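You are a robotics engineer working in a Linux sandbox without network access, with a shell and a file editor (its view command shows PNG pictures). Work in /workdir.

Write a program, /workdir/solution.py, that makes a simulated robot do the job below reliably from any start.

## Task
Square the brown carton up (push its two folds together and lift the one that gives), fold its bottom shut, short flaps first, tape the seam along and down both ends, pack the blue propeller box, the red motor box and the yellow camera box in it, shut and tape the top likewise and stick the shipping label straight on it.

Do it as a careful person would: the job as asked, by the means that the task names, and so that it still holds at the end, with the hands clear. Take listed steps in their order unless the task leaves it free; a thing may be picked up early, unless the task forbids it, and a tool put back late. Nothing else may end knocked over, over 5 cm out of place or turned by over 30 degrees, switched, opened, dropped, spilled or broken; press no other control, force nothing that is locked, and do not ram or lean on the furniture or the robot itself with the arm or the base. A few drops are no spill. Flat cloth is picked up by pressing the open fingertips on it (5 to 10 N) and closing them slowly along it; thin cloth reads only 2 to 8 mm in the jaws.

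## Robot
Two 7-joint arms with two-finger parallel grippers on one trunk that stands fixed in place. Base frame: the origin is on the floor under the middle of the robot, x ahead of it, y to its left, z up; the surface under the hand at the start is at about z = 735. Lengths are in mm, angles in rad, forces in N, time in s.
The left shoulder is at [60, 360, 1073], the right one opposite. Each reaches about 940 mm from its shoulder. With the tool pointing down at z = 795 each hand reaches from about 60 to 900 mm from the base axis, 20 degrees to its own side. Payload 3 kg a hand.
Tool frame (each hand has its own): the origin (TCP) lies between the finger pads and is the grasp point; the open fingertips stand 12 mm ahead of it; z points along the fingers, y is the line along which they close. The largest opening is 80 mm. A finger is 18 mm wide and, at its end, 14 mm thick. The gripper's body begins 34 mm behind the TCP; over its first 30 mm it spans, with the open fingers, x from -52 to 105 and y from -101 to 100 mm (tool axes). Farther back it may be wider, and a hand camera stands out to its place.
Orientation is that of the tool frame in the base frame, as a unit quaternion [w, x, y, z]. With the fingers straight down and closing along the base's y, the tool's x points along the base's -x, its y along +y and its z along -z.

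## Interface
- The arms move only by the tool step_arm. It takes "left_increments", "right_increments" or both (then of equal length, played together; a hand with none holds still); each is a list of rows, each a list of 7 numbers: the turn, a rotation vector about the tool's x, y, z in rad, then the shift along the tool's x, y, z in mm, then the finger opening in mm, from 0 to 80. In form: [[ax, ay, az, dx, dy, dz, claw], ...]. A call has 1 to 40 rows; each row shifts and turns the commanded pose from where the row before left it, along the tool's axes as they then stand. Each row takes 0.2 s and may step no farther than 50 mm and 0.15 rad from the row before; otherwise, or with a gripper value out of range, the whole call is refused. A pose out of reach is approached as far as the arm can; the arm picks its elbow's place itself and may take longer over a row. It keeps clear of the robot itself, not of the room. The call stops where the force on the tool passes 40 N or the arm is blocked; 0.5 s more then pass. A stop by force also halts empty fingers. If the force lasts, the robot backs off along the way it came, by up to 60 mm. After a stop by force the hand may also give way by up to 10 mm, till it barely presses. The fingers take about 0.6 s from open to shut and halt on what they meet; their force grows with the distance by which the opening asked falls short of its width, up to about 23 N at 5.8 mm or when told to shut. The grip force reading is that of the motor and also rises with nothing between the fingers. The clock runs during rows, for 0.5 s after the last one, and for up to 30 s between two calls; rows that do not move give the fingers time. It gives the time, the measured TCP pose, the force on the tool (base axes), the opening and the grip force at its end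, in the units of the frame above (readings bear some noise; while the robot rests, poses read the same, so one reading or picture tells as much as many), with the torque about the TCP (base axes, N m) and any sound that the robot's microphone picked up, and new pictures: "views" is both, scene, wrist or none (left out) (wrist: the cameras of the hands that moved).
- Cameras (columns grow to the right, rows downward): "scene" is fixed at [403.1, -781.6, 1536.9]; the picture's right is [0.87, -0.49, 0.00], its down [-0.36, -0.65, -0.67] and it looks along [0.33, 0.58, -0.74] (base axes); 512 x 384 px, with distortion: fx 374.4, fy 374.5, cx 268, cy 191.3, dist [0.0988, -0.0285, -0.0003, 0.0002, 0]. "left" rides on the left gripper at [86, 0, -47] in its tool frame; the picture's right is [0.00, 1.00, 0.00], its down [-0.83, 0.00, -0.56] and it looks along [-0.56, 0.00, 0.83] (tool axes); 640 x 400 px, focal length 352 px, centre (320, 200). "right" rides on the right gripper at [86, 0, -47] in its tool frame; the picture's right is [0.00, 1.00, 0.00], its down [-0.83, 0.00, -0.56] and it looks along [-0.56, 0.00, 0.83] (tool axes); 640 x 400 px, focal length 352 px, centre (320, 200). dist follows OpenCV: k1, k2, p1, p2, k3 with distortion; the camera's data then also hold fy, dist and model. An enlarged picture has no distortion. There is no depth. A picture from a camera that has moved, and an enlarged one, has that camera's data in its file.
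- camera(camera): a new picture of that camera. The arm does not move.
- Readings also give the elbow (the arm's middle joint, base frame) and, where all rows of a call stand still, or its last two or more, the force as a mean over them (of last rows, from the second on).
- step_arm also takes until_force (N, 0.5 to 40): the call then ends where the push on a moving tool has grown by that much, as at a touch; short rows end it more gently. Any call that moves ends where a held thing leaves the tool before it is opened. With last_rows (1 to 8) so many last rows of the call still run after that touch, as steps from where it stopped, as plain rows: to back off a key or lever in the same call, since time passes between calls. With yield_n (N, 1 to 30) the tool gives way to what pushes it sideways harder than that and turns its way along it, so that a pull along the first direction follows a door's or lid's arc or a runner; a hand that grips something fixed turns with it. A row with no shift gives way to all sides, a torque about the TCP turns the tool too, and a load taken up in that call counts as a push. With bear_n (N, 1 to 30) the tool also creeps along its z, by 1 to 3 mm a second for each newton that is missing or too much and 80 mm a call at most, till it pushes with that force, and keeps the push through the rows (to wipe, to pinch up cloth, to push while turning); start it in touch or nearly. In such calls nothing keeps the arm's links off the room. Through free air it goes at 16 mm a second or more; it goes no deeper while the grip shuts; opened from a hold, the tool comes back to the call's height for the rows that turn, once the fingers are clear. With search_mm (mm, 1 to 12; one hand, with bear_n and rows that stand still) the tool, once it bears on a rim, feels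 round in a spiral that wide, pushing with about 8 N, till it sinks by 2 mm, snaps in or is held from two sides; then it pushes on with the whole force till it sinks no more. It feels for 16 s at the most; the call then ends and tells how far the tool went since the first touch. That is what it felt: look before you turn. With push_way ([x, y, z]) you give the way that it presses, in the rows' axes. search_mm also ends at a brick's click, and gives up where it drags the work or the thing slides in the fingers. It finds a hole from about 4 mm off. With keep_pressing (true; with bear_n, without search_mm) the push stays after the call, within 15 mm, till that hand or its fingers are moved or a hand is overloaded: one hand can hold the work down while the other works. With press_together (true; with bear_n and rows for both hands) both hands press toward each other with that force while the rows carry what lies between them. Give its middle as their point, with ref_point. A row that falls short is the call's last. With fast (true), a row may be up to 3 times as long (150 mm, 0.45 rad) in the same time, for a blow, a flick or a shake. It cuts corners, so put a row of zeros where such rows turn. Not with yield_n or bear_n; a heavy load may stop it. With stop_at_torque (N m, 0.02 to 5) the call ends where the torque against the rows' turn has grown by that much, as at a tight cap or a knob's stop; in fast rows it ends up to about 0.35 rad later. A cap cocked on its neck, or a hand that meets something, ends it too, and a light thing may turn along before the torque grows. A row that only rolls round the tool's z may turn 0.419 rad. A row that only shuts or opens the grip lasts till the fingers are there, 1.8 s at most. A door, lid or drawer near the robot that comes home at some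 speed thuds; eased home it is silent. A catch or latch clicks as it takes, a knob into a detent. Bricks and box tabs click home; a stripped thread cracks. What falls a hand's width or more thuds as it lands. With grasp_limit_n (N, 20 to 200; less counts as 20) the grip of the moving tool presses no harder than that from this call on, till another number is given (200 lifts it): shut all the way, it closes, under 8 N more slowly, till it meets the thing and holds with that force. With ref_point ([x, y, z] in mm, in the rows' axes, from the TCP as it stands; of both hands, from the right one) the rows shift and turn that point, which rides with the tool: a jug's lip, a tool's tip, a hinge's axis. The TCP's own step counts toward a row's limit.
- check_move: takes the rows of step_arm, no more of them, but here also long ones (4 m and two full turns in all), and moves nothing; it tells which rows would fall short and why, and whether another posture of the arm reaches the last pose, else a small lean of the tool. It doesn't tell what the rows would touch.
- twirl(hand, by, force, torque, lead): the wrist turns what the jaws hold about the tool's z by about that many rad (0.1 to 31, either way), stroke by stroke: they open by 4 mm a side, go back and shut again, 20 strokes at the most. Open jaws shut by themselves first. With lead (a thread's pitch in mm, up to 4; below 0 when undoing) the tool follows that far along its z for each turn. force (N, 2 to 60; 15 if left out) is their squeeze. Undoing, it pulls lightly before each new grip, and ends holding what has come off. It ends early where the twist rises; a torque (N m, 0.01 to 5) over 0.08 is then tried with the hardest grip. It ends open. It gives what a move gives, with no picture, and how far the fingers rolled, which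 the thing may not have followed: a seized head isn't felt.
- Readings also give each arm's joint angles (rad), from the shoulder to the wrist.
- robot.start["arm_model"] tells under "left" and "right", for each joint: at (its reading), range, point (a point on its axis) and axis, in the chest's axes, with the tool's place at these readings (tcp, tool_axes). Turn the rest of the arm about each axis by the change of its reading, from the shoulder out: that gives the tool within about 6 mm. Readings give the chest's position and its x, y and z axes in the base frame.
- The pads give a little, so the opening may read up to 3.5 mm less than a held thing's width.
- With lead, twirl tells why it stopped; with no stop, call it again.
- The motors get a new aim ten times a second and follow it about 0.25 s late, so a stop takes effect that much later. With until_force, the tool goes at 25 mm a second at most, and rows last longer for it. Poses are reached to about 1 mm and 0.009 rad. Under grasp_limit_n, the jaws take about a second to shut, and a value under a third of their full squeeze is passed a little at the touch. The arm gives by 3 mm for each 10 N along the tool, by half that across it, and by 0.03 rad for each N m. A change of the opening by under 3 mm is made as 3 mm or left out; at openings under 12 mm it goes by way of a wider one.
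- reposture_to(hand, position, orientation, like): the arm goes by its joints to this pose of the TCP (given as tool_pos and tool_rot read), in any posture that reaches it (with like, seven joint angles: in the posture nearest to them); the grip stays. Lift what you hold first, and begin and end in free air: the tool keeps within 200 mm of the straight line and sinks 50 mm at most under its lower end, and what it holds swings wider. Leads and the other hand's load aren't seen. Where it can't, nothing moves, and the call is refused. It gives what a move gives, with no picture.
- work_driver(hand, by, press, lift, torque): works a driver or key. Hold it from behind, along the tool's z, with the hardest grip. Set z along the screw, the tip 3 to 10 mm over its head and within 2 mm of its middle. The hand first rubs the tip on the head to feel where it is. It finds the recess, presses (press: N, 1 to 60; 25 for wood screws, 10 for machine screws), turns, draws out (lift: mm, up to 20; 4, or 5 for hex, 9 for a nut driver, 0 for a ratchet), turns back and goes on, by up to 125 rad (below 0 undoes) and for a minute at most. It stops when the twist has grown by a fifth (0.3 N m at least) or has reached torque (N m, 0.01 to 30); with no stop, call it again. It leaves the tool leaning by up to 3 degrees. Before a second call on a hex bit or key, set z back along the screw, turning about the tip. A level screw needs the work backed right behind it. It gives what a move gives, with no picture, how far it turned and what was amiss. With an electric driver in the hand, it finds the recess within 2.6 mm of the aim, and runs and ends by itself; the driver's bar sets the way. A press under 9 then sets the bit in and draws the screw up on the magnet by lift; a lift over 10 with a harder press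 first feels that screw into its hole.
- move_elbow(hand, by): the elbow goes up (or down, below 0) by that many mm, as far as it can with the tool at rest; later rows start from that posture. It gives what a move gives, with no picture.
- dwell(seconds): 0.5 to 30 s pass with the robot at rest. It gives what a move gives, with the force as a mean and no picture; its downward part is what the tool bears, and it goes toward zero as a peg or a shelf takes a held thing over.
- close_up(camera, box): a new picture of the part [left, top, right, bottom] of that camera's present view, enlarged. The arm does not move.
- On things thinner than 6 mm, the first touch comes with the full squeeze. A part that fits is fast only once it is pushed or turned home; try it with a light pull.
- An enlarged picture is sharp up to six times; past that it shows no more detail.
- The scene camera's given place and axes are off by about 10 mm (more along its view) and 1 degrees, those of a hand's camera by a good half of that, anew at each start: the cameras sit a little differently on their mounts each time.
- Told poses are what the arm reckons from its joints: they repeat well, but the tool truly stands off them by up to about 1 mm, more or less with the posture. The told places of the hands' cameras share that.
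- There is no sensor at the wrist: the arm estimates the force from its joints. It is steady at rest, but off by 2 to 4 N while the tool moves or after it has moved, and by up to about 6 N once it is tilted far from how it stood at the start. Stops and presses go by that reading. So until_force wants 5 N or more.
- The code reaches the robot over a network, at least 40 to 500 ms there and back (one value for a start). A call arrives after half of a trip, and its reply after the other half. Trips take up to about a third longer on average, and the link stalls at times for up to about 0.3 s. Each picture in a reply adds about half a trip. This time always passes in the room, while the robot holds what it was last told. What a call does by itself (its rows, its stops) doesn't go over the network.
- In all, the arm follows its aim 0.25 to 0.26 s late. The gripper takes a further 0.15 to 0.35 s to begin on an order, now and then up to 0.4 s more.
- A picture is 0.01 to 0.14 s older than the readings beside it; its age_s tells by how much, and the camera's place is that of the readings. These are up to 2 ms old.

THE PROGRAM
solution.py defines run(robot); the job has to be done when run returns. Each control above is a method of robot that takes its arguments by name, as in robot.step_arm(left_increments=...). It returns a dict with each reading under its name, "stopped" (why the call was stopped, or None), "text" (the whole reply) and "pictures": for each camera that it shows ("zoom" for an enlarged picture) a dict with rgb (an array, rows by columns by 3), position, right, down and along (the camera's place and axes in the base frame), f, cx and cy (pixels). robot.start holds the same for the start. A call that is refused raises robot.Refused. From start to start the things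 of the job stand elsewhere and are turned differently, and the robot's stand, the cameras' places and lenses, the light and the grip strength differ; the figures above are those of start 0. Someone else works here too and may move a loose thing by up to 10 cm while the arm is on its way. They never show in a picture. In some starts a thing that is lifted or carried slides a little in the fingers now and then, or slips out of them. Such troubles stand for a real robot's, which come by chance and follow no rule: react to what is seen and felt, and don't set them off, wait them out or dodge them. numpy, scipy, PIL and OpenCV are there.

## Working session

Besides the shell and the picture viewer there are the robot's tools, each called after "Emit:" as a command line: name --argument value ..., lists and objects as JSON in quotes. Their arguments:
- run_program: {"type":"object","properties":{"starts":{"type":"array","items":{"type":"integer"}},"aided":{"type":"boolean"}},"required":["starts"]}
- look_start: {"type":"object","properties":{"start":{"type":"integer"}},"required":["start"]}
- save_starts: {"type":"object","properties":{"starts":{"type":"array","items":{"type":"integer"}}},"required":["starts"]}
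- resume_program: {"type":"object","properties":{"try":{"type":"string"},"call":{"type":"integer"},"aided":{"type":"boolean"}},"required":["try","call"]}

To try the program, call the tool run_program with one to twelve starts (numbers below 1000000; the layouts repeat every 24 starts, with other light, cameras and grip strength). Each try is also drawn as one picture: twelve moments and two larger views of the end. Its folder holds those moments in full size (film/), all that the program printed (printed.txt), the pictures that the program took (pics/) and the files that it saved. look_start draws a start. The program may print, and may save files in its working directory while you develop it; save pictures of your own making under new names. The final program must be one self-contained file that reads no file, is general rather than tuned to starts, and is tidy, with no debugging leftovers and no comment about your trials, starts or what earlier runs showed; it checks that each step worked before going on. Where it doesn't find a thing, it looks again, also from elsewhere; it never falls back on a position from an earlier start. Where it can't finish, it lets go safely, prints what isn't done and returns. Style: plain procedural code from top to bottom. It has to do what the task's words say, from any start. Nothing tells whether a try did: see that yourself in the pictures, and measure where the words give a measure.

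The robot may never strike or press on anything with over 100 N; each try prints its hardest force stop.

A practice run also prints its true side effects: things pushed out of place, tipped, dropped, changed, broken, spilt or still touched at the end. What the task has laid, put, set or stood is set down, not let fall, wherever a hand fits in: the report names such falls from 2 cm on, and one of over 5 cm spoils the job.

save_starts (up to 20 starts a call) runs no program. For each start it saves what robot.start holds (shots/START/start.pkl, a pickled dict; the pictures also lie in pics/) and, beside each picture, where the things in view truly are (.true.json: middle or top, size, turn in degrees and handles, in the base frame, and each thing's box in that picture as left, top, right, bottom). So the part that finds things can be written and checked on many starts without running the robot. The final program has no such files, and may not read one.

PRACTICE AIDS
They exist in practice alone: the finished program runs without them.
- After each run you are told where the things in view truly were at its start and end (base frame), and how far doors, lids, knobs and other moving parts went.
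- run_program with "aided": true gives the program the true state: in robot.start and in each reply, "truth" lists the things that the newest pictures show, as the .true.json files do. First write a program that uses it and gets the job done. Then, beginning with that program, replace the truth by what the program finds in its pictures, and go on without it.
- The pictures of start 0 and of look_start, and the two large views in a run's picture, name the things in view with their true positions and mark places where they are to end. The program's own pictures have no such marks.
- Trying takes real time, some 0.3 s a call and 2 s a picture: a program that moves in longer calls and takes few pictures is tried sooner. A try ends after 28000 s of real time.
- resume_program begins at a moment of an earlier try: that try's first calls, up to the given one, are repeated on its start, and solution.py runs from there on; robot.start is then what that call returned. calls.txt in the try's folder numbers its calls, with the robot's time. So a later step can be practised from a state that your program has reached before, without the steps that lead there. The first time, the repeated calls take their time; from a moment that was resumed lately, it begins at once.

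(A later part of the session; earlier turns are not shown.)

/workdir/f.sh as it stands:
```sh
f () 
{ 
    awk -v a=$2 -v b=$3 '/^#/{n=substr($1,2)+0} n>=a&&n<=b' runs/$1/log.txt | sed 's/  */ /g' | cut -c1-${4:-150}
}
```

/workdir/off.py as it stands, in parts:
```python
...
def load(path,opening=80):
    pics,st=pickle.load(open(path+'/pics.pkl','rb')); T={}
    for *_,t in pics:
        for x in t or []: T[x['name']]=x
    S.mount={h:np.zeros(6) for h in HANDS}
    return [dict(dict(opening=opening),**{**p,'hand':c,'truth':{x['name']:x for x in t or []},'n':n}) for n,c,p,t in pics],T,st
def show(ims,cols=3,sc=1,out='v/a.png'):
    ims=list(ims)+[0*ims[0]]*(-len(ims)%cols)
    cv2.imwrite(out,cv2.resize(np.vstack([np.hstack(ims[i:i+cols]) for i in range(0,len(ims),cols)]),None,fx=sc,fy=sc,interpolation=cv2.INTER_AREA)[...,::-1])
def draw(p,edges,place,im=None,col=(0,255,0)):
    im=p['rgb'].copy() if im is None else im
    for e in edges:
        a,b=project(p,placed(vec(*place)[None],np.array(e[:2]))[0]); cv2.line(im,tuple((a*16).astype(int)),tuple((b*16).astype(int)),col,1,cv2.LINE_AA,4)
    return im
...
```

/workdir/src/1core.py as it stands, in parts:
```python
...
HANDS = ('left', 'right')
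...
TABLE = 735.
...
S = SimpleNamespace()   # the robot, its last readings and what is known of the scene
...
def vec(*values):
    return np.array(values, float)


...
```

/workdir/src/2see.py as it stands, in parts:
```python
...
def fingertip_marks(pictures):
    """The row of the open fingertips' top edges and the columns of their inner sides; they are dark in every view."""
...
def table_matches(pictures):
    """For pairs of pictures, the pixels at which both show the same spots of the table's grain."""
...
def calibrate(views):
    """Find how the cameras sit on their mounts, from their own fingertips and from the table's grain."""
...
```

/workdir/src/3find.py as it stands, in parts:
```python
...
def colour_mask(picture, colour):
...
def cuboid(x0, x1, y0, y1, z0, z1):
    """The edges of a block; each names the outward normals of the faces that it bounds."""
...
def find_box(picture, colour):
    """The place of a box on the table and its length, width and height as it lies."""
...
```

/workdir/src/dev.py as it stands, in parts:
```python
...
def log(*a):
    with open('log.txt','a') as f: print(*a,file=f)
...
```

```bash
cd /workdir && cat > t1.py <<'E'
from off import *
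ims=[]
for run,ns in (('084_start5',(31,33)),('084_start1',(13,26))):
    P,T,st=load('runs/'+run); vars(S).update(st)
    for p in P:
        if p['n'] in ns:
            pl,size=find_box(p,'blue')
            im=draw(p,cuboid(-size[0]/2,size[0]/2,-size[1]/2,size[1]/2,TABLE,TABLE+size[2]),pl)
            m=colour_mask(p,'blue'); cs=cv2.findContours(m,cv2.RETR_EXTERNAL,cv2.CHAIN_APPROX_SIMPLE)[0]; cv2.drawContours(im,cs,-1,(255,0,0),1)
            ims.append(im)
show(ims,2,1)
E
python3 t1.py
```

```text
(no output)
```

View /workdir/v/a.png

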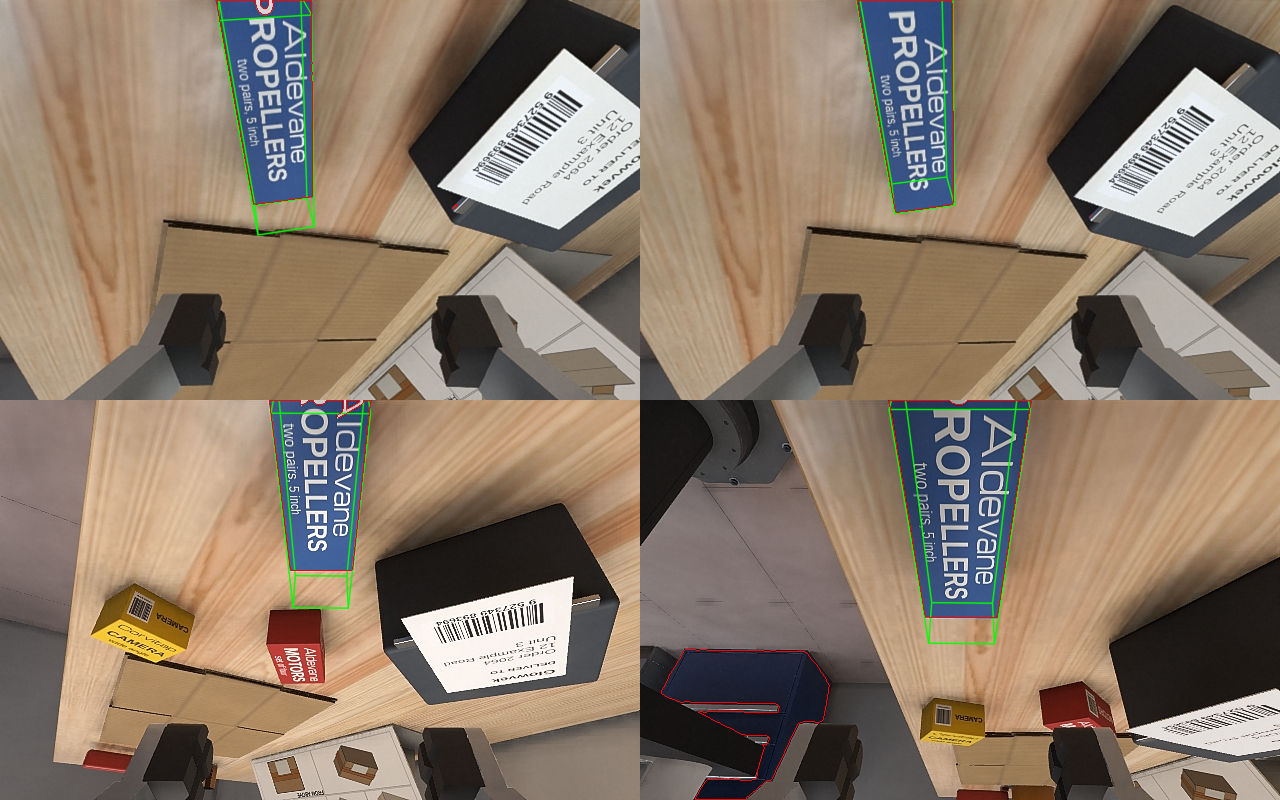

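```bash
cd /workdir && . f.sh; echo S11; f 084_start11 126 150 170; echo ...; f 084_start11 242 272 130
```

```text
S11
#127 r(835,-639,809) e(1,1,0) F(0,1,2) g60 
#128 r(834,-638,765) e(1,1,1) F(0,1,1) g60 
#129 r(834,-639,764) e(1,0,0) F(1,2,1) g22 M-0.07 gf34 
#130 r(833,-638,804) e(0,1,0) F(1,0,-4) g22 M0.03 gf34 
#131 r(834,-639,916) e(7,-522,-140) F(-1,2,1) g0 stopped in row 5 (right hand): the held thing left the tool; the commanded pose is now the 
#132 r(834,-639,916) e(0,0,0) F(-2,2,1) g80 
#133 l(420,299,1097) e(0,-1,7) F(0,0,1) g80 r(691,-322,1167) e(-1,-1,1) F(0,-1,1) g80 
#134 l(419,300,1090) e(-1,0,0) F(0,-1,2) g80 
 look q0.56 n1 (667,-138,8) err (-1,2,0)
#137 r(822,-117,984) e(0,0,1) F(-1,1,1) g80 
#139 r(528,-158,1008) e(-1,-1,1) F(1,-1,4) g80 
#141 r(691,-322,1166) e(-1,-1,0) F(0,1,0) g80 
#142 l(419,300,1090) e(-1,0,0) F(1,0,1) g80 
#143 l(568,-40,1077) e(148,-340,-13) F(-1,0,-1) g80 
 look q0.58 n1 (667,-139,8) err (-1,1,0)
#145 l(582,-152,1016) e(0,-1,0) F(-1,1,0) g80 
#146 l(582,-152,959) e(-1,-1,1) F(1,-1,5) g40 
#147 l(582,-153,936) e(0,-3,8) F(-1,1,16) g40 
 look q0.60 n1 (667,-139,8) err (-1,1,0)
#149 r(702,-620,1000) e(0,0,0) F(-1,1,0) g80 
...
#243 l(783,260,892) e(0,-1,0) F(0,1,2) g60 
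#245 l(783,260,807) e(0,0,0) F(0,0,0) g60 
#246 l(784,261,762) e(1,0,0) F(-1,0,2) g60 
#247 l(784,261,762) e(1,0,0) F(-1,0,2) g39 
#248 l(783,260,792) e(1,0,0) F(-1,2,-2) g39 
#249 r(568,-289,1103) e(0,-1,1) F(0,0,1) g80 
 look q0.80 n1 (640,-126,-24) err (-1,0,0)
#251 r(520,-520,1090) e(0,0,0) F(1,0,2) g80 
#252 l(645,-117,965) e(0,-1,0) F(0,0,0) g39 
#253 l(645,-117,814) e(0,0,49) F(0,0,2) g39 stopped in row 21 (left hand): the force on the tool changed by as much as was asked; 
#254 l(645,-115,985) e(0,1,0) F(0,0,-2) g39 
#255 l(795,262,984) e(1,2,-1) F(0,1,-1) g39 
#256 l(794,260,985) e(0,-1,0) F(1,2,-1) g39 
#257 r(564,-294,1103) e(-1,0,1) F(1,-1,1) g80 
 look q0.73 n1 (631,-147,-24) err (-1,-1,0)
#259 r(520,-520,1090) e(0,0,0) F(0,0,1) g80 
#260 l(635,-137,965) e(-1,0,0) F(0,0,0) g39 
#261 l(636,-136,786) e(0,0,21) F(1,-1,1) g39 stopped in row 25 (left hand): the force on the tool changed by as much as was asked;
#262 l(635,-139,985) e(-1,-3,0) F(0,0,-2) g39 
#263 l(791,257,992) e(-3,-3,7) F(0,-1,0) g39 
#264 l(794,261,985) e(0,1,0) F(0,-2,-1) g39 
#265 r(555,-314,1102) e(-1,0,0) F(0,1,1) g80 
 look q0.73 n1 (628,-153,-24) err (-1,0,0)
#267 r(520,-520,1090) e(0,0,0) F(1,3,3) g80 
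#268 l(633,-143,966) e(0,-1,1) F(0,1,1) g39 
#269 l(636,-141,785) e(3,2,21) F(1,-1,1) g39 stopped in row 25 (left hand): the force on the tool changed by as much as was asked;
#270 l(631,-144,986) e(-2,-2,1) F(1,0,-2) g39 
#271 l(792,258,986) e(-2,-3,1) F(-1,0,-1) g39 
#272 l(793,262,985) e(0,2,0) F(-1,-1,-1) g39 
FAIL Trouble('the blue box does not go into the carton') [('pack_boxes', 1361), ('pack', 1349)]
 q [ 0.18 0.77 -0.16 1.13 0.35 1.35 1.1 ] [-0.21 -0.2 -0.12 2.24 -0.02 1.09 -0.33]
 snap s01
 T (595,-237,787,155,90) btF=-48
```

```bash
cd /workdir && . f.sh; echo S2; f 084_start2 103 172 150
```

```text
S2
#104 r(676,-287,1166) e(-1,0,-1) F(0,0,1) g80 
#105 l(561,-4,1076) e(-1,0,0) F(0,1,2) g80 
#106 l(475,-56,1076) e(-87,-53,0) F(-1,-1,2) g80 
 look q0.51 n1 (600,-116,24) err (-1,8,1)
#108 l(522,-150,1017) e(0,0,1) F(-1,-2,4) g80 
#109 l(523,-150,959) e(1,0,1) F(-1,-3,8) g40 
#110 l(523,-151,935) e(1,-1,8) F(-1,1,17) g39 
 look q0.68 n1 (601,-115,23) err (0,8,0)
#112 r(536,-519,999) e(-2,0,0) F(0,-1,0) g80 
#113 r(538,-519,999) e(0,0,0) F(-1,-1,1) g80 
#115 r(662,-543,914) e(-1,0,0) F(1,0,0) g60 
#117 r(535,-519,1000) e(0,0,0) F(1,0,1) g80 
#119 r(663,-544,810) e(0,-1,1) F(1,-2,3) g60 
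#120 r(663,-544,765) e(0,-1,1) F(0,0,3) g60 
#121 r(663,-543,765) e(0,0,1) F(1,-2,3) g22 M-0.34 gf27 
#122 r(663,-543,804) e(0,0,0) F(1,0,-5) g22 M0.02 gf26 
#123 r(751,-51,1056) e(2,0,1) F(0,-2,-6) g22 M-0.07 gf26 
#124 r(737,-58,1055) e(3,0,0) F(0,0,-6) g22 M0.29 gf27 
#125 r(722,-65,1057) e(5,0,1) F(5,2,-6) g22 M-0.53 gf27 heard: rip
#126 r(717,-67,1105) e(4,0,2) F(5,0,-4) g23 M-0.61 gf27 heard: rip, rip
#127 r(702,-74,1120) e(3,-1,4) F(0,-1,2) g22 M0.31 gf27 heard: rip
#128 r(702,-74,1120) e(3,-1,7) F(-1,-2,7) g22 M0.44 gf27 
#129 r(702,-74,1120) e(3,-1,7) F(-1,-2,6) g22 M0.47 gf27 
#130 r(674,-85,1120) e(3,0,7) F(2,0,7) g22 M0.03 gf27 heard: rip
#131 l(431,61,976) e(1,0,-1) F(-1,-3,3) g40 
#132 r(398,-205,1070) e(18,7,11) F(2,-1,3) g22 M-0.56 gf27 heard: rip, rip, rip, rip
#133 r(383,-211,1062) e(3,1,3) F(1,-1,2) g22 M-0.49 gf26 
#134 l(604,-58,954) e(1,-1,1) F(0,1,2) g0 
#135 l(604,-59,937) e(2,-2,8) F(-2,1,13) g0 
#136 r(315,-240,966) e(1,0,1) F(-3,-2,-5) g22 M0.48 gf27 j4!0.15 heard: rip, rip
#137 r(327,-235,965) e(0,-1,0) F(-11,-5,-5) g22 M0.81 gf27 
#138 r(328,-235,914) e(0,-1,1) F(-9,-5,-4) g22 M0.64 gf26 
#139 r(408,-200,1028) e(1,0,2) F(-5,-3,-3) g22 M0.63 gf27 heard: snap
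#140 l(524,126,1028) e(0,0,0) F(0,-1,4) g0 r(591,-393,1158) e(1,0,2) F(-1,-1,-6) g22 M0.36 gf28 
#141 r(665,-543,786) e(2,0,2) F(0,0,-3) g22 M0.31 gf27 
#142 r(664,-544,766) e(1,-1,1) F(1,-1,-3) g22 M-0.11 gf27 
#143 r(664,-543,767) e(2,0,2) F(0,-2,0) g60 
#144 r(664,-543,897) e(1,0,2) F(0,0,2) g60 
#145 l(420,300,1089) e(0,0,-1) F(1,-1,2) g80 r(675,-285,1168) e(1,-1,2) F(1,-3,0) g80 
#146 r(675,-285,1166) e(0,-1,0) F(1,0,0) g80 
 look q0.67 n1 (608,-107,32) err (-2,5,2)
#149 r(743,-23,982) e(1,-1,-1) F(2,-2,2) g80 
#151 r(492,-182,1006) e(1,0,-1) F(1,0,3) g80 
#153 r(707,-264,1166) e(0,-1,0) F(-1,-1,0) g80 
#154 l(420,300,1089) e(0,0,-1) F(0,-1,1) g80 
#155 l(478,-59,1076) e(58,-359,-14) F(0,0,4) g80 
 look q0.64 n1 (608,-106,31) err (-2,6,1)
#157 l(535,-150,1016) e(0,-1,0) F(2,2,4) g80 
#158 l(535,-150,958) e(0,0,0) F(1,-2,4) g40 
#159 l(536,-152,935) e(1,-2,8) F(-1,-2,18) g40 
 look q0.52 n1 (609,-106,31) err (-1,8,1)
#161 r(536,-520,999) e(1,0,0) F(1,0,3) g80 
#163 r(667,-544,913) e(1,-1,-1) F(1,-1,1) g60 
#165 r(539,-520,999) e(0,-1,0) F(0,0,1) g80 
#167 r(667,-544,810) e(1,-1,1) F(1,1,2) g60 
#168 r(666,-543,809) e(0,0,0) F(2,-1,1) g60 
#169 r(665,-543,764) e(-1,0,0) F(2,-1,4) g60 
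#170 r(665,-543,764) e(-1,0,0) F(0,-1,4) g22 M-0.08 gf28 
#171 r(665,-543,804) e(-1,0,0) F(1,0,-3) g22 M-0.04 gf27 
#172 r(745,-39,1132) e(-3,-15,77) F(0,-1,-7) g22 M-0.07 gf27 
FAIL OutOfReach('a pose is out of reach') [('tape_bottom', 1495), ('tape', 1223), ('tape_seam', 1144), ('go', 153), ('move', 148)]
 q [ 0.92 0.6 -0.13 1.57 0.09 0.98 1.32] [ 0.21 1.11 -0.2 0.5 1.4 1.91 1.27]
 snap s01
 T (651,-191,871,30,90) bbF=90 fbF=90 rbF=90 gun(-38,18,11) t18
```

```bash
cd /workdir && ls runs/084_start11 runs/084_start11/film | head -40; cat mont.py; cat > t1.py <<'E'
from off import *
P,T,st=load('runs/084_start11'); vars(S).update(st)
for p in P:
    if p['n']>240: print(p['n'],p['hand'],p['truth'].get('blue propeller box'))
ims=[p['rgb'] for p in P if p['n'] in (244,250,258,266)]
show(ims,2,.8)
E
python3 t1.py
```

```text
runs/084_start11:
calls.txt
film
film.png
log.txt
mark_clear_the_table.pkl
mark_fold_bottom.pkl
mark_open_top.pkl
mark_square_carton.pkl
mark_survey.pkl
mark_tape_bottom.pkl
pics
pics.pkl
printed.txt
s01.png
solution.py

runs/084_start11/film:
00_0s.png
01_28s.png
02_71s.png
03_99s.png
04_137s.png
05_207s.png
06_260s.png
07_346s.png
08_434s.png
09_541s.png
10_720s.png
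11_754s.png
import sys,pickle,numpy as np,cv2
from PIL import Image
def mont(ims,cols,out,scale=1):
    h=max(i.shape[0] for i in ims); w=max(i.shape[1] for i in ims)
    rows=(len(ims)+cols-1)//cols
    M=np.zeros((rows*h,cols*w,3),np.uint8)
    for k,i in enumerate(ims):
        M[k//cols*h:k//cols*h+i.shape[0],k%cols*w:k%cols*w+i.shape[1]]=i[...,:3]
    if scale!=1: M=cv2.resize(M,None,fx=scale,fy=scale,interpolation=cv2.INTER_AREA if scale<1 else cv2.INTER_CUBIC)
    Image.fromarray(M).save(out)
if __name__=='__main__':
    out=sys.argv[1]; cols=int(sys.argv[2]); sc=float(sys.argv[3])
    mont([np.array(Image.open(f).convert('RGB')) for f in sys.argv[4:]],cols,out,sc)
244 left {'name': 'blue propeller box', 'centre': [794.0, 260.0, 750.0], 'size': [140.0, 40.0, 30.0], 'yaw': -180.0, 'tilt': 0, 'foot_top_z': [735.0, 765.0]}
250 right {'name': 'blue propeller box', 'centre': [851.0, 260.0, 780.0], 'size': [140.0, 40.0, 30.0], 'yaw': 180.0, 'tilt': 0, 'foot_top_z': [765.0, 795.0]}
258 right {'name': 'blue propeller box', 'centre': [768.0, 201.0, 1005.0], 'size': [140.0, 40.0, 30.0], 'yaw': 66.0, 'tilt': 28, 'foot_top_z': [958.0, 1051.0]}
266 right {'name': 'blue propeller box', 'centre': [770.0, 208.0, 1017.0], 'size': [140.0, 40.0, 30.0], 'yaw': 66.0, 'tilt': 40, 'foot_top_z': [960.0, 1074.0]}
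```

View /workdir/runs/084_start11/s01.png

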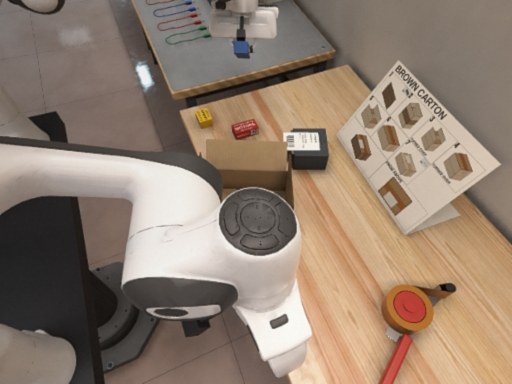

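```bash
cd /workdir && cat > t1.py <<'E'
from off import *
import re
for run in sorted(glob.glob('runs/08[234]_*')):
    P,T,st=load(run); log=open(run+'/log.txt').read()
    last={}; out=[]
    for p in P:
        for n,t in p['truth'].items():
            if n.split()[-1] in('box','gun','feeder'):
                c=vec(*t['centre'])
                if n in last and np.linalg.norm(c-last[n][1])>6:
                    out.append('%s %d-%d %s>%s'%(n.split()[0][0]+n.split()[-1][0],last[n][0],p['n'],last[n][1].astype(int),c.astype(int)))
                last[n]=(p['n'],c)
    errs=re.findall(r'err \((.*?)\)',log)
    e=np.array([[int(v) for v in x.split(',')] for x in errs]) if errs else np.zeros((1,3))
    print(run[5:],'err',np.median(e,0),' | '.join(o.replace('  ',' ') for o in out))
E
python3 t1.py
```

```text
082_start0 err [0. 0. 0.] yb 13-24 [750 112 752]>[744 271 752]
082_start12 err [0. 0. 0.] bb 13-23 [628 103 750]>[636 241 750] | rb 25-35 [564  0 752]>[499 226 752] | yb 37-47 [672 -52 752]>[754 149 752] | bb 187-195 [636 241 750]>[636 241 780] | bb 195-205 [636 241 780]>[ 582 -118 754] | rb 208-214 [499 226 752]>[499 226 782] | rb 214-223 [499 226 782]>[598 -85 786] | yb 226-232 [754 149 752]>[754 150 782] | yb 232-241 [754 150 782]>[ 566 -151 786] | bb 258-268 [ 580 -119 754]>[ 586 -169 754] | rb 258-268 [596 -86 786]>[ 572 -136 786] | yb 258-268 [ 565 -152 786]>[ 601 -203 786] | bb 290-317 [ 587 -172 753]>[ 586 -160 753] | rb 290-317 [ 574 -138 786]>[ 571 -127 786] | yb 290-317 [ 601 -206 786]>[ 601 -193 786]
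082_start15 err [0. 0. 0.] yb 13-23 [643 -22 752]>[631 270 752]
082_start8 err [0. 0. 0.] bb 156-162 [747 333 750]>[746 334 780] | bb 162-171 [746 334 780]>[ 628 -117 754] | rb 173-180 [651 280 752]>[651 280 782] | rb 180-191 [651 280 782]>[644 -83 786] | yb 193-200 [554 326 752]>[554 327 782] | yb 200-211 [554 327 782]>[ 614 -151 786]
083_start0 err [0. 0. 0.] yb 13-24 [750 112 752]>[744 270 752] | bb 26-36 [612 -20 750]>[609 240 750] | rb 38-48 [739 -19 752]>[727 161 752] | bb 197-204 [609 240 750]>[571 153 750] | bb 206-212 [571 153 750]>[572 154 780] | bb 212-221 [572 154 780]>[ 633 -120 754] | rb 223-229 [727 161 752]>[727 161 782] | bb 229-237 [ 633 -120 754]>[ 636 -114 754] | rb 229-237 [727 161 782]>[737 183 985] | rb 237-246 [737 183 985]>[649 -73 786] | yb 248-255 [744 270 752]>[743 270 782] | yb 255-264 [743 270 782]>[ 616 -139 786] | bb 279-288 [ 637 -111 754]>[ 639 -148 753] | rb 279-288 [649 -76 786]>[ 625 -113 786] | yb 279-288 [ 616 -142 786]>[ 644 -185 786] | bb 311-340 [ 639 -149 753]>[ 638 -137 753] | rb 311-340 [ 626 -115 786]>[ 623 -103 786] | yb 311-340 [ 643 -186 786]>[ 642 -173 786]
083_start1 err [0. 0. 0.] bb 15-26 [660 210 750]>[630 304 750] | rb 28-38 [752 32 752]>[717 337 752] | yb 40-50 [621 -5 752]>[824 335 752]
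083_start15 err [0. 0. 0.] yb 13-23 [643 -22 752]>[631 269 752] | rb 25-36 [734 -30 752]>[600 149 752] | rg 108-120 [ 769 -638 764]>[ 718 -451 764]
083_start18 err [0. 0. 0.] rb 13-23 [724 120 752]>[712 270 752] | yb 25-35 [632 44 752]>[610 268 752] | bb 39-50 [755 -64 750]>[805 284 750] | bb 203-209 [805 284 750]>[804 285 780] | bb 209-219 [804 285 780]>[ 629 -117 754] | rb 222-228 [712 270 752]>[713 270 783] | rb 228-237 [713 270 783]>[644 -83 786] | yb 239-245 [610 268 752]>[610 268 783] | yb 245-255 [610 268 783]>[ 614 -151 786] | bb 270-278 [ 628 -118 754]>[ 637 -147 754] | rb 270-278 [642 -84 786]>[ 627 -111 786] | yb 270-278 [ 613 -152 786]>[ 647 -183 786] | bb 300-329 [ 637 -149 753]>[ 635 -136 753] | rb 300-329 [ 628 -114 786]>[ 625 -101 786] | yb 300-329 [ 645 -185 786]>[ 645 -171 786]
083_start2 err [0. 0. 0.] 
083_start3 err [0. 0. 0.] yb 13-23 [832 205 752]>[630 205 752] | rb 25-33 [731 94 752]>[745 154 752] | rb 35-45 [745 154 752]>[751 175 752]
083_start4 err [0. 0. 0.] yb 13-23 [583 119 752]>[777 305 752] | bb 171-177 [633 307 750]>[633 309 780] | bb 177-186 [633 309 780]>[ 631 -122 754] | rb 188-195 [739 189 752]>[739 190 782] | rb 195-205 [739 190 782]>[646 -87 786] | yb 207-213 [777 305 752]>[777 305 783] | yb 213-222 [777 305 783]>[ 614 -156 786] | bb 238-246 [ 631 -124 754]>[ 635 -137 753] | rb 238-246 [646 -89 786]>[ 625 -101 786] | yb 238-246 [ 614 -158 786]>[ 643 -174 786] | bb 270-301 [ 635 -140 753]>[ 637 -128 753] | rb 270-301 [ 626 -104 786]>[626 -93 786] | yb 270-301 [ 643 -177 786]>[ 646 -165 786]
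083_start5 err [0. 0. 0.] yb 13-23 [588 17 752]>[563 270 752]
084_start1 err [0. 0. 0.] bb 16-26 [660 210 750]>[630 304 750] | rb 28-38 [752 32 752]>[735 350 752]
084_start11 err [-1.   0.5  0. ] bb 13-23 [788 166 750]>[794 260 750] | yb 25-35 [629 122 752]>[629 260 752] | rb 39-50 [738 -37 752]>[745 155 752] | rg 126-150 [ 860 -605 764]>[ 852 -643 764] | rg 158-208 [ 852 -643 764]>[ 859 -605 764] | bb 244-250 [794 260 750]>[851 260 780] | bb 250-258 [851 260 780]>[ 768 201 1005] | bb 258-266 [ 768 201 1005]>[ 770 208 1017]
084_start12 err [0. 0. 0.] bb 13-23 [628 103 750]>[634 241 750] | rb 25-35 [564  0 752]>[514 135 752] | yb 37-47 [672 -52 752]>[753 150 752] | bb 199-206 [634 241 750]>[633 241 780] | bb 206-216 [633 241 780]>[ 580 -117 754] | rb 219-225 [514 135 752]>[514 135 783] | rb 225-234 [514 135 783]>[596 -83 786] | yb 236-242 [753 150 752]>[753 151 782] | yb 242-253 [753 151 782]>[ 567 -151 786] | bb 269-277 [ 580 -118 754]>[ 587 -167 754] | rb 269-277 [595 -85 786]>[ 574 -132 786] | yb 269-277 [ 567 -152 786]>[ 603 -200 786] | bb 301-331 [ 587 -167 753]>[ 589 -157 753] | rb 301-331 [ 575 -133 786]>[ 574 -123 786] | yb 301-331 [ 601 -200 786]>[ 605 -189 786]
084_start15 err [0. 0. 0.] yb 13-25 [643 -22 752]>[629 270 752] | rb 28-38 [734 -30 752]>[614 150 752]
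084_start2 err [-1.  7.  1.] rb 13-24 [745 240 752]>[741 314 752] | yb 26-31 [720 127 752]>[721 89 752] | yb 33-44 [721 89 752]>[606 331 752]
084_start3 err [-1.5 -3.  -1. ] yb 13-24 [832 205 752]>[629 206 752] | rb 26-36 [731 94 752]>[747 175 752] | bb 192-198 [715 295 750]>[715 294 780] | bb 198-208 [715 294 780]>[ 643 -126 754] | rb 210-216 [747 175 752]>[747 175 782] | rb 216-225 [747 175 782]>[661 -90 786] | yb 227-233 [629 206 752]>[629 206 783] | yb 233-243 [629 206 783]>[ 628 -156 786] | bb 262-270 [ 643 -127 754]>[691 -92 753] | rb 262-270 [661 -91 786]>[691 -51 786] | yb 262-270 [ 628 -157 786]>[ 689 -126 786] | bb 293-324 [692 -91 753]>[693 -75 753] | rb 293-324 [693 -51 786]>[693 -34 786] | yb 293-324 [ 690 -124 786]>[ 692 -108 786]
084_start5 err [0. 0. 0.] yb 13-23 [588 17 752]>[579 275 752] | bb 25-29 [734  2 750]>[700 22 750]
084_start7 err [0. 0. 0.] bb 13-22 [628 91 750]>[704 24 750] | bb 33-43 [703 24 750]>[803 285 750] | rb 45-55 [591 -53 752]>[564 165 752] | bb 205-211 [803 285 750]>[803 287 780] | bb 211-220 [803 287 780]>[ 630 -123 754] | rb 222-228 [564 165 752]>[564 165 782] | rb 228-237 [564 165 782]>[646 -85 786] | yb 239-246 [647 246 752]>[647 246 783] | yb 246-256 [647 246 783]>[ 614 -155 786] | bb 272-281 [ 628 -125 754]>[ 635 -151 754] | rb 272-281 [645 -87 786]>[ 624 -111 786] | yb 272-281 [ 613 -157 786]>[ 643 -185 786] | rg 302-330 [ 704 -641 764]>[ 681 -665 764] | bb 332-362 [ 634 -149 753]>[ 635 -136 753] | rb 332-362 [ 623 -109 786]>[621 -97 786] | yb 332-362 [ 642 -183 786]>[ 644 -169 786] | rg 330-369 [ 681 -665 764]>[ 704 -638 764]
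```

```bash
cd /workdir && cat > t1.py <<'E'
from off import *
import re
for run in sorted(glob.glob('runs/084_*')):
    P,T,st=load(run); vars(S).update(st)
    V={h:[p for p in P[:6] if p['hand']==h] for h in HANDS}
    pairs=table_matches(V['left']+V['right']) if 0 else None
    m=dict(S.mount); S.mount={h:np.zeros(6) for h in HANDS}
    pairs=table_matches(V['left']+V['right']); S.mount=m
    print(run[5:],[(a[0]['hand'][0]+str(a[0]['n']),b[0]['hand'][0]+str(b[0]['n']),len(a[1])) for a,b in pairs])
    for h in HANDS: print('   ',h,S.mount[h],fingertip_marks(V[h]),V[h][0]['f'],V[h][0]['cx'],V[h][0]['cy'])
    print('   ',[l for l in open(run+'/log.txt') if l.startswith('edge')][0].strip())
E
python3 t1.py
```

```text
084_start1 [('l2', 'l5', 89), ('l2', 'l8', 155), ('l2', 'r3', 42), ('l2', 'r6', 87), ('l2', 'r9', 54), ('l5', 'l8', 87), ('l5', 'r3', 93), ('l5', 'r6', 72), ('l5', 'r9', 67), ('l8', 'r3', 15), ('l8', 'r6', 20), ('r3', 'r6', 112), ('r3', 'r9', 148), ('r6', 'r9', 178)]
    left [ 2.14 -3.07 -3.04 -0.68 -0.64 -0.47] [326.5 178.5 452.5] 352.2 320.0 200.0
    right [ 2.73  0.42  8.51  0.6  -0.05 -0.29] [339.  152.5 464.5] 352.2 320.0 200.0
    edge 560 end 397.0 blue (660,211,-57) [0.5 0.9 0.1] red (753,31,-54) [ 0.6 -1.1  0.3] yellow (621,-5,-23) [ 0.2 -0.3 -0.8] label [ 1.3 -0.1 -0.1] gun (777,-614,-9) [ 0.1 -1.4 -0.3]
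084_start11 [('l2', 'l5', 91), ('l2', 'l8', 156), ('l2', 'r3', 98), ('l2', 'r6', 45), ('l2', 'r9', 46), ('l5', 'l8', 134), ('l5', 'r3', 85), ('l5', 'r6', 65), ('l5', 'r9', 30), ('l8', 'r3', 46), ('l8', 'r6', 54), ('r3', 'r6', 117), ('r3', 'r9', 160), ('r6', 'r9', 114)]
    left [-1.43 -1.09  1.27  0.1   0.3  -0.01] [330.5 178.5 466.5] 352.2 320.0 200.0
    right [-1.91 -5.57  3.24 -0.   -0.44  0.32] [350.5 183.5 477.5] 352.2 320.0 200.0
    edge 559 end 347.0 blue (786,166,-48) [-2.4  0.2 -0.6] red (736,-37,-7) [-1.5 -0.3 -0. ] yellow (629,122,58) [-0.3  0.2  0.3] label [-2.1  0.1  0.1] gun (859,-604,29) [-1.3  1.3 -0.6]
084_start12 [('l2', 'l5', 152), ('l2', 'l8', 164), ('l2', 'r3', 99), ('l2', 'r6', 82), ('l2', 'r9', 82), ('l5', 'l8', 203), ('l5', 'r3', 83), ('l5', 'r6', 67), ('l5', 'r9', 35), ('l8', 'r3', 54), ('l8', 'r6', 80), ('r3', 'r6', 159), ('r3', 'r9', 206), ('r6', 'r9', 175)]
    left [-2.61 -1.97  6.33 -0.02  0.23  0.12] [341.  176.5 479.5] 352.2 320.0 200.0
    right [ 0.35  0.8  -3.77  0.42  0.16 -0.3 ] [319.  179.5 453.5] 352.2 320.0 200.0
    edge 459 end 296.0 blue (628,103,34) [ 0.2 -0.4  0.8] red (565,-1,3) [ 0.7 -1.  -1. ] yellow (673,-53,33) [ 0.8 -1.2 -0.1] label [ 1.5 -1.1 -0.6] gun (661,-661,-2) [2.2 0.9 0.5]
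084_start15 [('l2', 'l5', 104), ('l2', 'l8', 160), ('l2', 'r3', 96), ('l2', 'r6', 86), ('l2', 'r9', 77), ('l5', 'l8', 142), ('l5', 'r3', 64), ('l5', 'r6', 83), ('l5', 'r9', 55), ('l8', 'r3', 36), ('l8', 'r6', 51), ('r3', 'r6', 47), ('r3', 'r9', 143), ('r6', 'r9', 88)]
    left [-2.45  5.89 -5.14  0.09  0.27  0.34] [296.5 191.5 461.5] 352.2 320.0 200.0
    right [-1.42 -1.33 -7.53  0.48 -0.47  0.22] [322.5 195.5 460.5] 352.2 320.0 200.0
    edge 560 end 348.0 blue (729,207,56) [ 1.   0.3 -0.6] red (736,-31,20) [ 1.9 -1.1 -0.4] yellow (644,-23,0) [ 0.8 -1.3  0. ] label [ 1.8 -1.4 -0.2] gun (770,-639,5) [ 1.4 -0.7  0.1]
084_start2 [('l2', 'l5', 93), ('l2', 'l8', 142), ('l2', 'r3', 174), ('l2', 'r6', 76), ('l2', 'r9', 69), ('l5', 'l8', 79), ('l5', 'r3', 69), ('l5', 'r6', 44), ('l5', 'r9', 56), ('l8', 'r3', 89), ('l8', 'r6', 17), ('r3', 'r6', 82), ('r3', 'r9', 125), ('r6', 'r9', 28)]
    left [-3.04  0.12 -2.98  0.65  0.19 -0.3 ] [324.  189.5 466.5] 352.2 320.0 200.0
    right [ 7.56 -1.43  5.45  0.61  0.12  0.16] [342.  139.5 441.5] 352.2 320.0 200.0
    edge 461 end 499.0 blue (604,217,18) [-1.3  1.1  0.3] red (745,241,98) [-0.4  1.3 -0.4] yellow (719,128,81) [-1.3  1.3  0.9] label [-2.2  1.3 -0.2] gun (702,-519,11) [4.7 0.9 0.6]
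084_start3 [('l2', 'l5', 80), ('l2', 'l8', 139), ('l2', 'r3', 47), ('l2', 'r6', 68), ('l2', 'r9', 44), ('l5', 'l8', 129), ('l5', 'r3', 68), ('l5', 'r6', 97), ('l5', 'r9', 29), ('l8', 'r3', 7), ('l8', 'r6', 9), ('r3', 'r6', 136), ('r3', 'r9', 168), ('r6', 'r9', 179)]
    left [ 1.66 -2.62 -8.09  0.15  0.09 -0.19] [324.  181.5 444.5] 352.2 320.0 200.0
    right [ 1.13  3.32 -1.79 -0.01 -0.95  1.29] [309.  185.5 464.5] 352.2 320.0 200.0
    edge 558 end 396.0 blue (713,294,-14) [-2.4 -0.9 -0.4] red (730,95,88) [-0.8  0.9 -0.3] yellow (830,205,-57) [-1.7  0.2  0.2] label [-1.3  0.4 -0. ]
084_start5 [('l2', 'l5', 119), ('l2', 'l8', 180), ('l2', 'r3', 62), ('l2', 'r6', 127), ('l2', 'r9', 45), ('l5', 'l8', 157), ('l5', 'r3', 95), ('l5', 'r6', 108), ('l5', 'r9', 63), ('l8', 'r3', 4), ('l8', 'r6', 40), ('r3', 'r6', 120), ('r3', 'r9', 184), ('r6', 'r9', 184)]
    left [-2.24  6.97 -3.34  0.17 -0.23 -0.41] [295.  190.5 465.5] 352.2 320.0 200.0
    right [-3.11 -2.48  2.2   0.31  0.07 -0.51] [339.  183.5 474.5] 352.2 320.0 200.0
    edge 509 end 348.0 blue (735,3,-73) [0.6 0.6 0.2] red (630,151,80) [-0.3  0.   0.8] yellow (589,17,59) [ 0.6 -0.3  1.4] label [0.5 0.7 0.5] gun (794,-649,5) [ 2.8  2.7 -0.4]
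084_start7 [('l2', 'l5', 69), ('l2', 'l8', 127), ('l2', 'r3', 141), ('l2', 'r6', 53), ('l2', 'r9', 65), ('l5', 'l8', 35), ('l5', 'r3', 15), ('l5', 'r6', 45), ('l5', 'r9', 30), ('l8', 'r3', 78), ('l8', 'r6', 85), ('r3', 'r6', 134), ('r3', 'r9', 187), ('r6', 'r9', 129)]
    left [ 4.7  -7.12 -2.38 -0.14  0.29  0.3 ] [346.5 163.5 440.5] 352.2 320.0 200.0
    right [  0.93  -3.27 -10.87   0.29   0.42  -0.47] [324.  184.5 440.5] 352.2 320.0 200.0
    edge 509 end 348.0 blue (628,91,17) [-0.1 -0.1 -0.1] red (591,-53,-66) [0.1 0.4 0.9] yellow (646,246,-57) [-0.6  0.4 -1.2] label [ 0.4  0.3 -0. ] gun (704,-638,-11) [ 2.1  0.5 -0.1]
```

```bash
cd /workdir && cat > t1.py <<'E'
from off import *
ims=[]
for run in ('084_start2','084_start3','084_start5'):
    P,T,st=load('runs/'+run); vars(S).update(st)
    V=[p for p in P[:6] if p['hand']=='right']; r,a,b=fingertip_marks(V)
    for im in (np.max([p['rgb'] for p in V],0),V[0]['rgb']):
        im=cv2.resize(np.clip(im[270:,60:580]*1.6,0,255).astype(np.uint8),None,fx=1.5,fy=1.5); 
        cv2.line(im,(0,int((r-270)*1.5)),(800,int((r-270)*1.5)),(0,255,0))
        for c in (a,b): cv2.line(im,(int((c-60)*1.5),0),(int((c-60)*1.5),300),(0,255,0))
        ims.append(im)
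show(ims,2,1)
E
python3 t1.py
```

```text
(no output)
```

View /workdir/v/a.png

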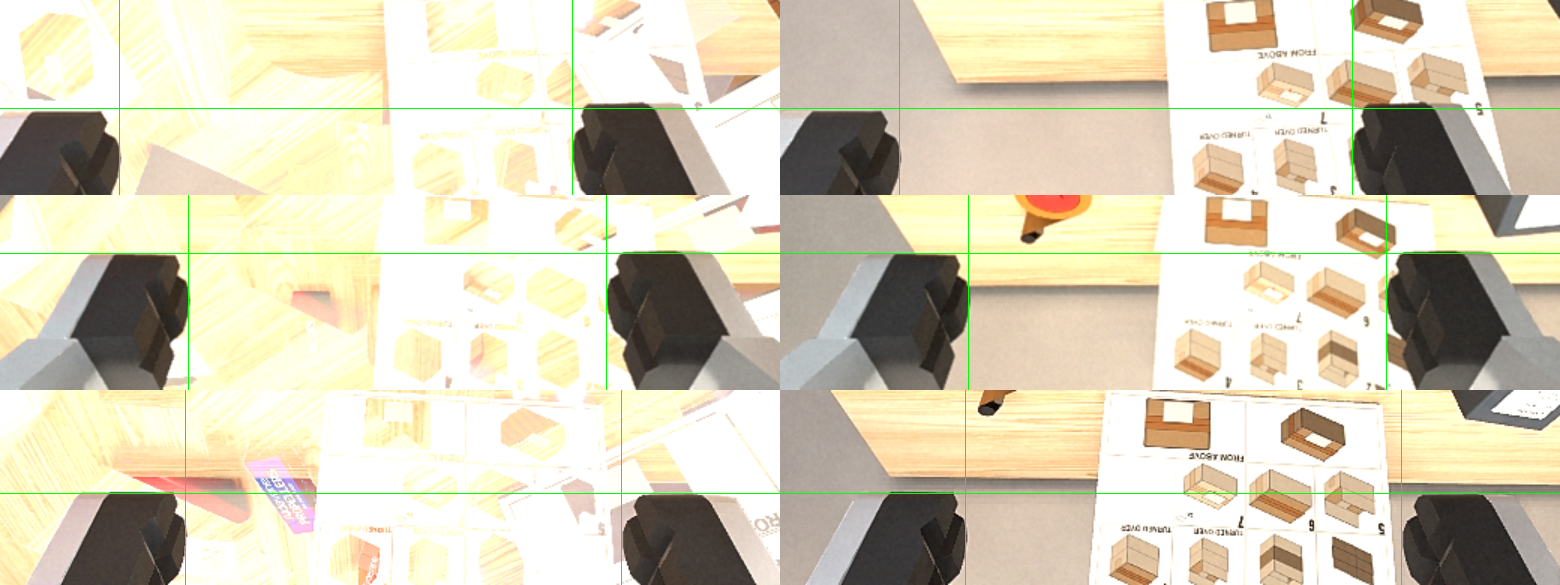

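```bash
cd /workdir && cat > t1.py <<'E'
from off import *
def marks4(pictures):
    light = np.log(np.max([cv2.GaussianBlur(p['rgb'].astype(np.float32).max(2), (0, 0), .8) for p in pictures], 0) + 20)
    out, middle = [], light.shape[1] // 2
    for side in (-1, 1):
        half = light[240:, middle:] if side > 0 else light[240:, middle - 1::-1]
        dark = (half < (np.percentile(half, 4) + np.median(half[:, :80])) / 2).astype(np.uint8)
        _, patches, stats, _ = cv2.connectedComponentsWithStats(cv2.morphologyEx(dark, cv2.MORPH_OPEN, np.ones((9, 9))))
        pad = patches == 1 + np.argmax(stats[1:, cv2.CC_STAT_AREA])
        top = np.argmax(pad.sum(1) > 15)
        inner = np.argmax(pad[top:top + 45].sum(0) > 5)
        prof=half[top-4:top+5,inner+16:inner+36].mean(1); d=np.maximum(-np.diff(prof),0)**2
        out.append((240+top,240+top-3.5+(d*np.arange(8)).sum()/d.sum()))
    return np.array(out)
seen=set(); A=[]
for run in sorted(glob.glob('runs/08[34]_*'))[::-1]:
    s=run.split('start')[1]
    if s in seen: continue
    seen.add(s)
    P,T,st=load(run); vars(S).update(st)
    V={h:[p for p in P[:6] if p['hand']==h] for h in HANDS}
    S.mount={h:np.zeros(6) for h in HANDS}; calibrate(V)
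    for h in HANDS:
        m=marks4(V[h]); sl=np.degrees((m[0,1]-m[1,1])/335); A.append((sl,S.mount[h][5]))
        print(s,h,m.ravel(),'slope %.2f'%sl,S.mount[h])
A=np.array(A); print(np.corrcoef(A.T),np.polyfit(A[:,0],A[:,1],1))
E
python3 t1.py
```

```text
7 left [348.   347.33 345.   344.74] slope 0.44 [ 4.7  -7.12 -2.38 -0.14  0.29  0.3 ]
7 right [323.  323.  325.  324.1] slope -0.19 [  0.93  -3.27 -10.87   0.29   0.42  -0.47]
5 left [294.   293.32 296.   295.7 ] slope -0.41 [-2.24  6.97 -3.34  0.17 -0.23 -0.41]
5 right [338.   337.95 340.   339.73] slope -0.30 [-3.11 -2.48  2.2   0.31  0.07 -0.51]
3 left [324.   323.15 324.   323.55] slope -0.07 [ 1.66 -2.62 -8.09  0.15  0.09 -0.19]
3 right [310.   309.64 308.   307.5 ] slope 0.37 [ 1.13  3.32 -1.79 -0.01 -0.95  1.29]
2 left [324.   324.12 324.   325.58] slope -0.25 [-3.04  0.12 -2.98  0.65  0.19 -0.3 ]
2 right [345.   344.16 339.   339.01] slope 0.88 [ 7.56 -1.43  5.45  0.61  0.12  0.16]
15 left [297.   296.81 296.   295.31] slope 0.26 [-2.45  5.89 -5.14  0.09  0.27  0.34]
15 right [323.   322.28 322.   321.92] slope 0.06 [-1.42 -1.33 -7.53  0.48 -0.47  0.22]
12 left [342.   341.25 340.   339.85] slope 0.24 [-2.61 -1.97  6.33 -0.02  0.23  0.12]
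12 right [318.   318.11 320.   319.15] slope -0.18 [ 0.35  0.8  -3.77  0.42  0.16 -0.3 ]
11 left [330.   330.01 331.   330.39] slope -0.06 [-1.43 -1.09  1.27  0.1   0.3  -0.01]
11 right [351.   350.08 350.   349.19] slope 0.15 [-1.91 -5.57  3.24 -0.   -0.44  0.32]
1 left [324.   323.18 329.   327.9 ] slope -0.81 [ 2.14 -3.07 -3.04 -0.68 -0.64 -0.47]
1 right [338.   337.8  340.   339.28] slope -0.25 [ 2.73  0.42  8.51  0.6  -0.05 -0.29]
4 left [312.   311.2  314.   313.75] slope -0.44 [-0.95  1.44 -1.03 -0.6   0.39 -0.26]
4 right [336.   335.95 340.   339.07] slope -0.53 [-2.94 -4.76 -2.   -0.18 -0.23 -0.7 ]
18 left [310.   309.11 308.   307.68] slope 0.24 [-1.45  2.05 -6.76  0.15  0.35  0.32]
18 right [342.   340.97 342.   341.13] slope -0.03 [ 7.98 -6.36 -3.29 -0.16  0.16 -0.18]
0 left [308.   307.18 306.   305.99] slope 0.20 [-2.07  3.3  -3.54 -0.02  0.06  0.18]
0 right [323.   322.98 322.   321.57] slope 0.24 [-7.56 -0.08 -0.82 -0.08  0.2   0.13]
[[1.   0.74]
 [0.74 1.  ]] [ 0.85 -0.02]
```

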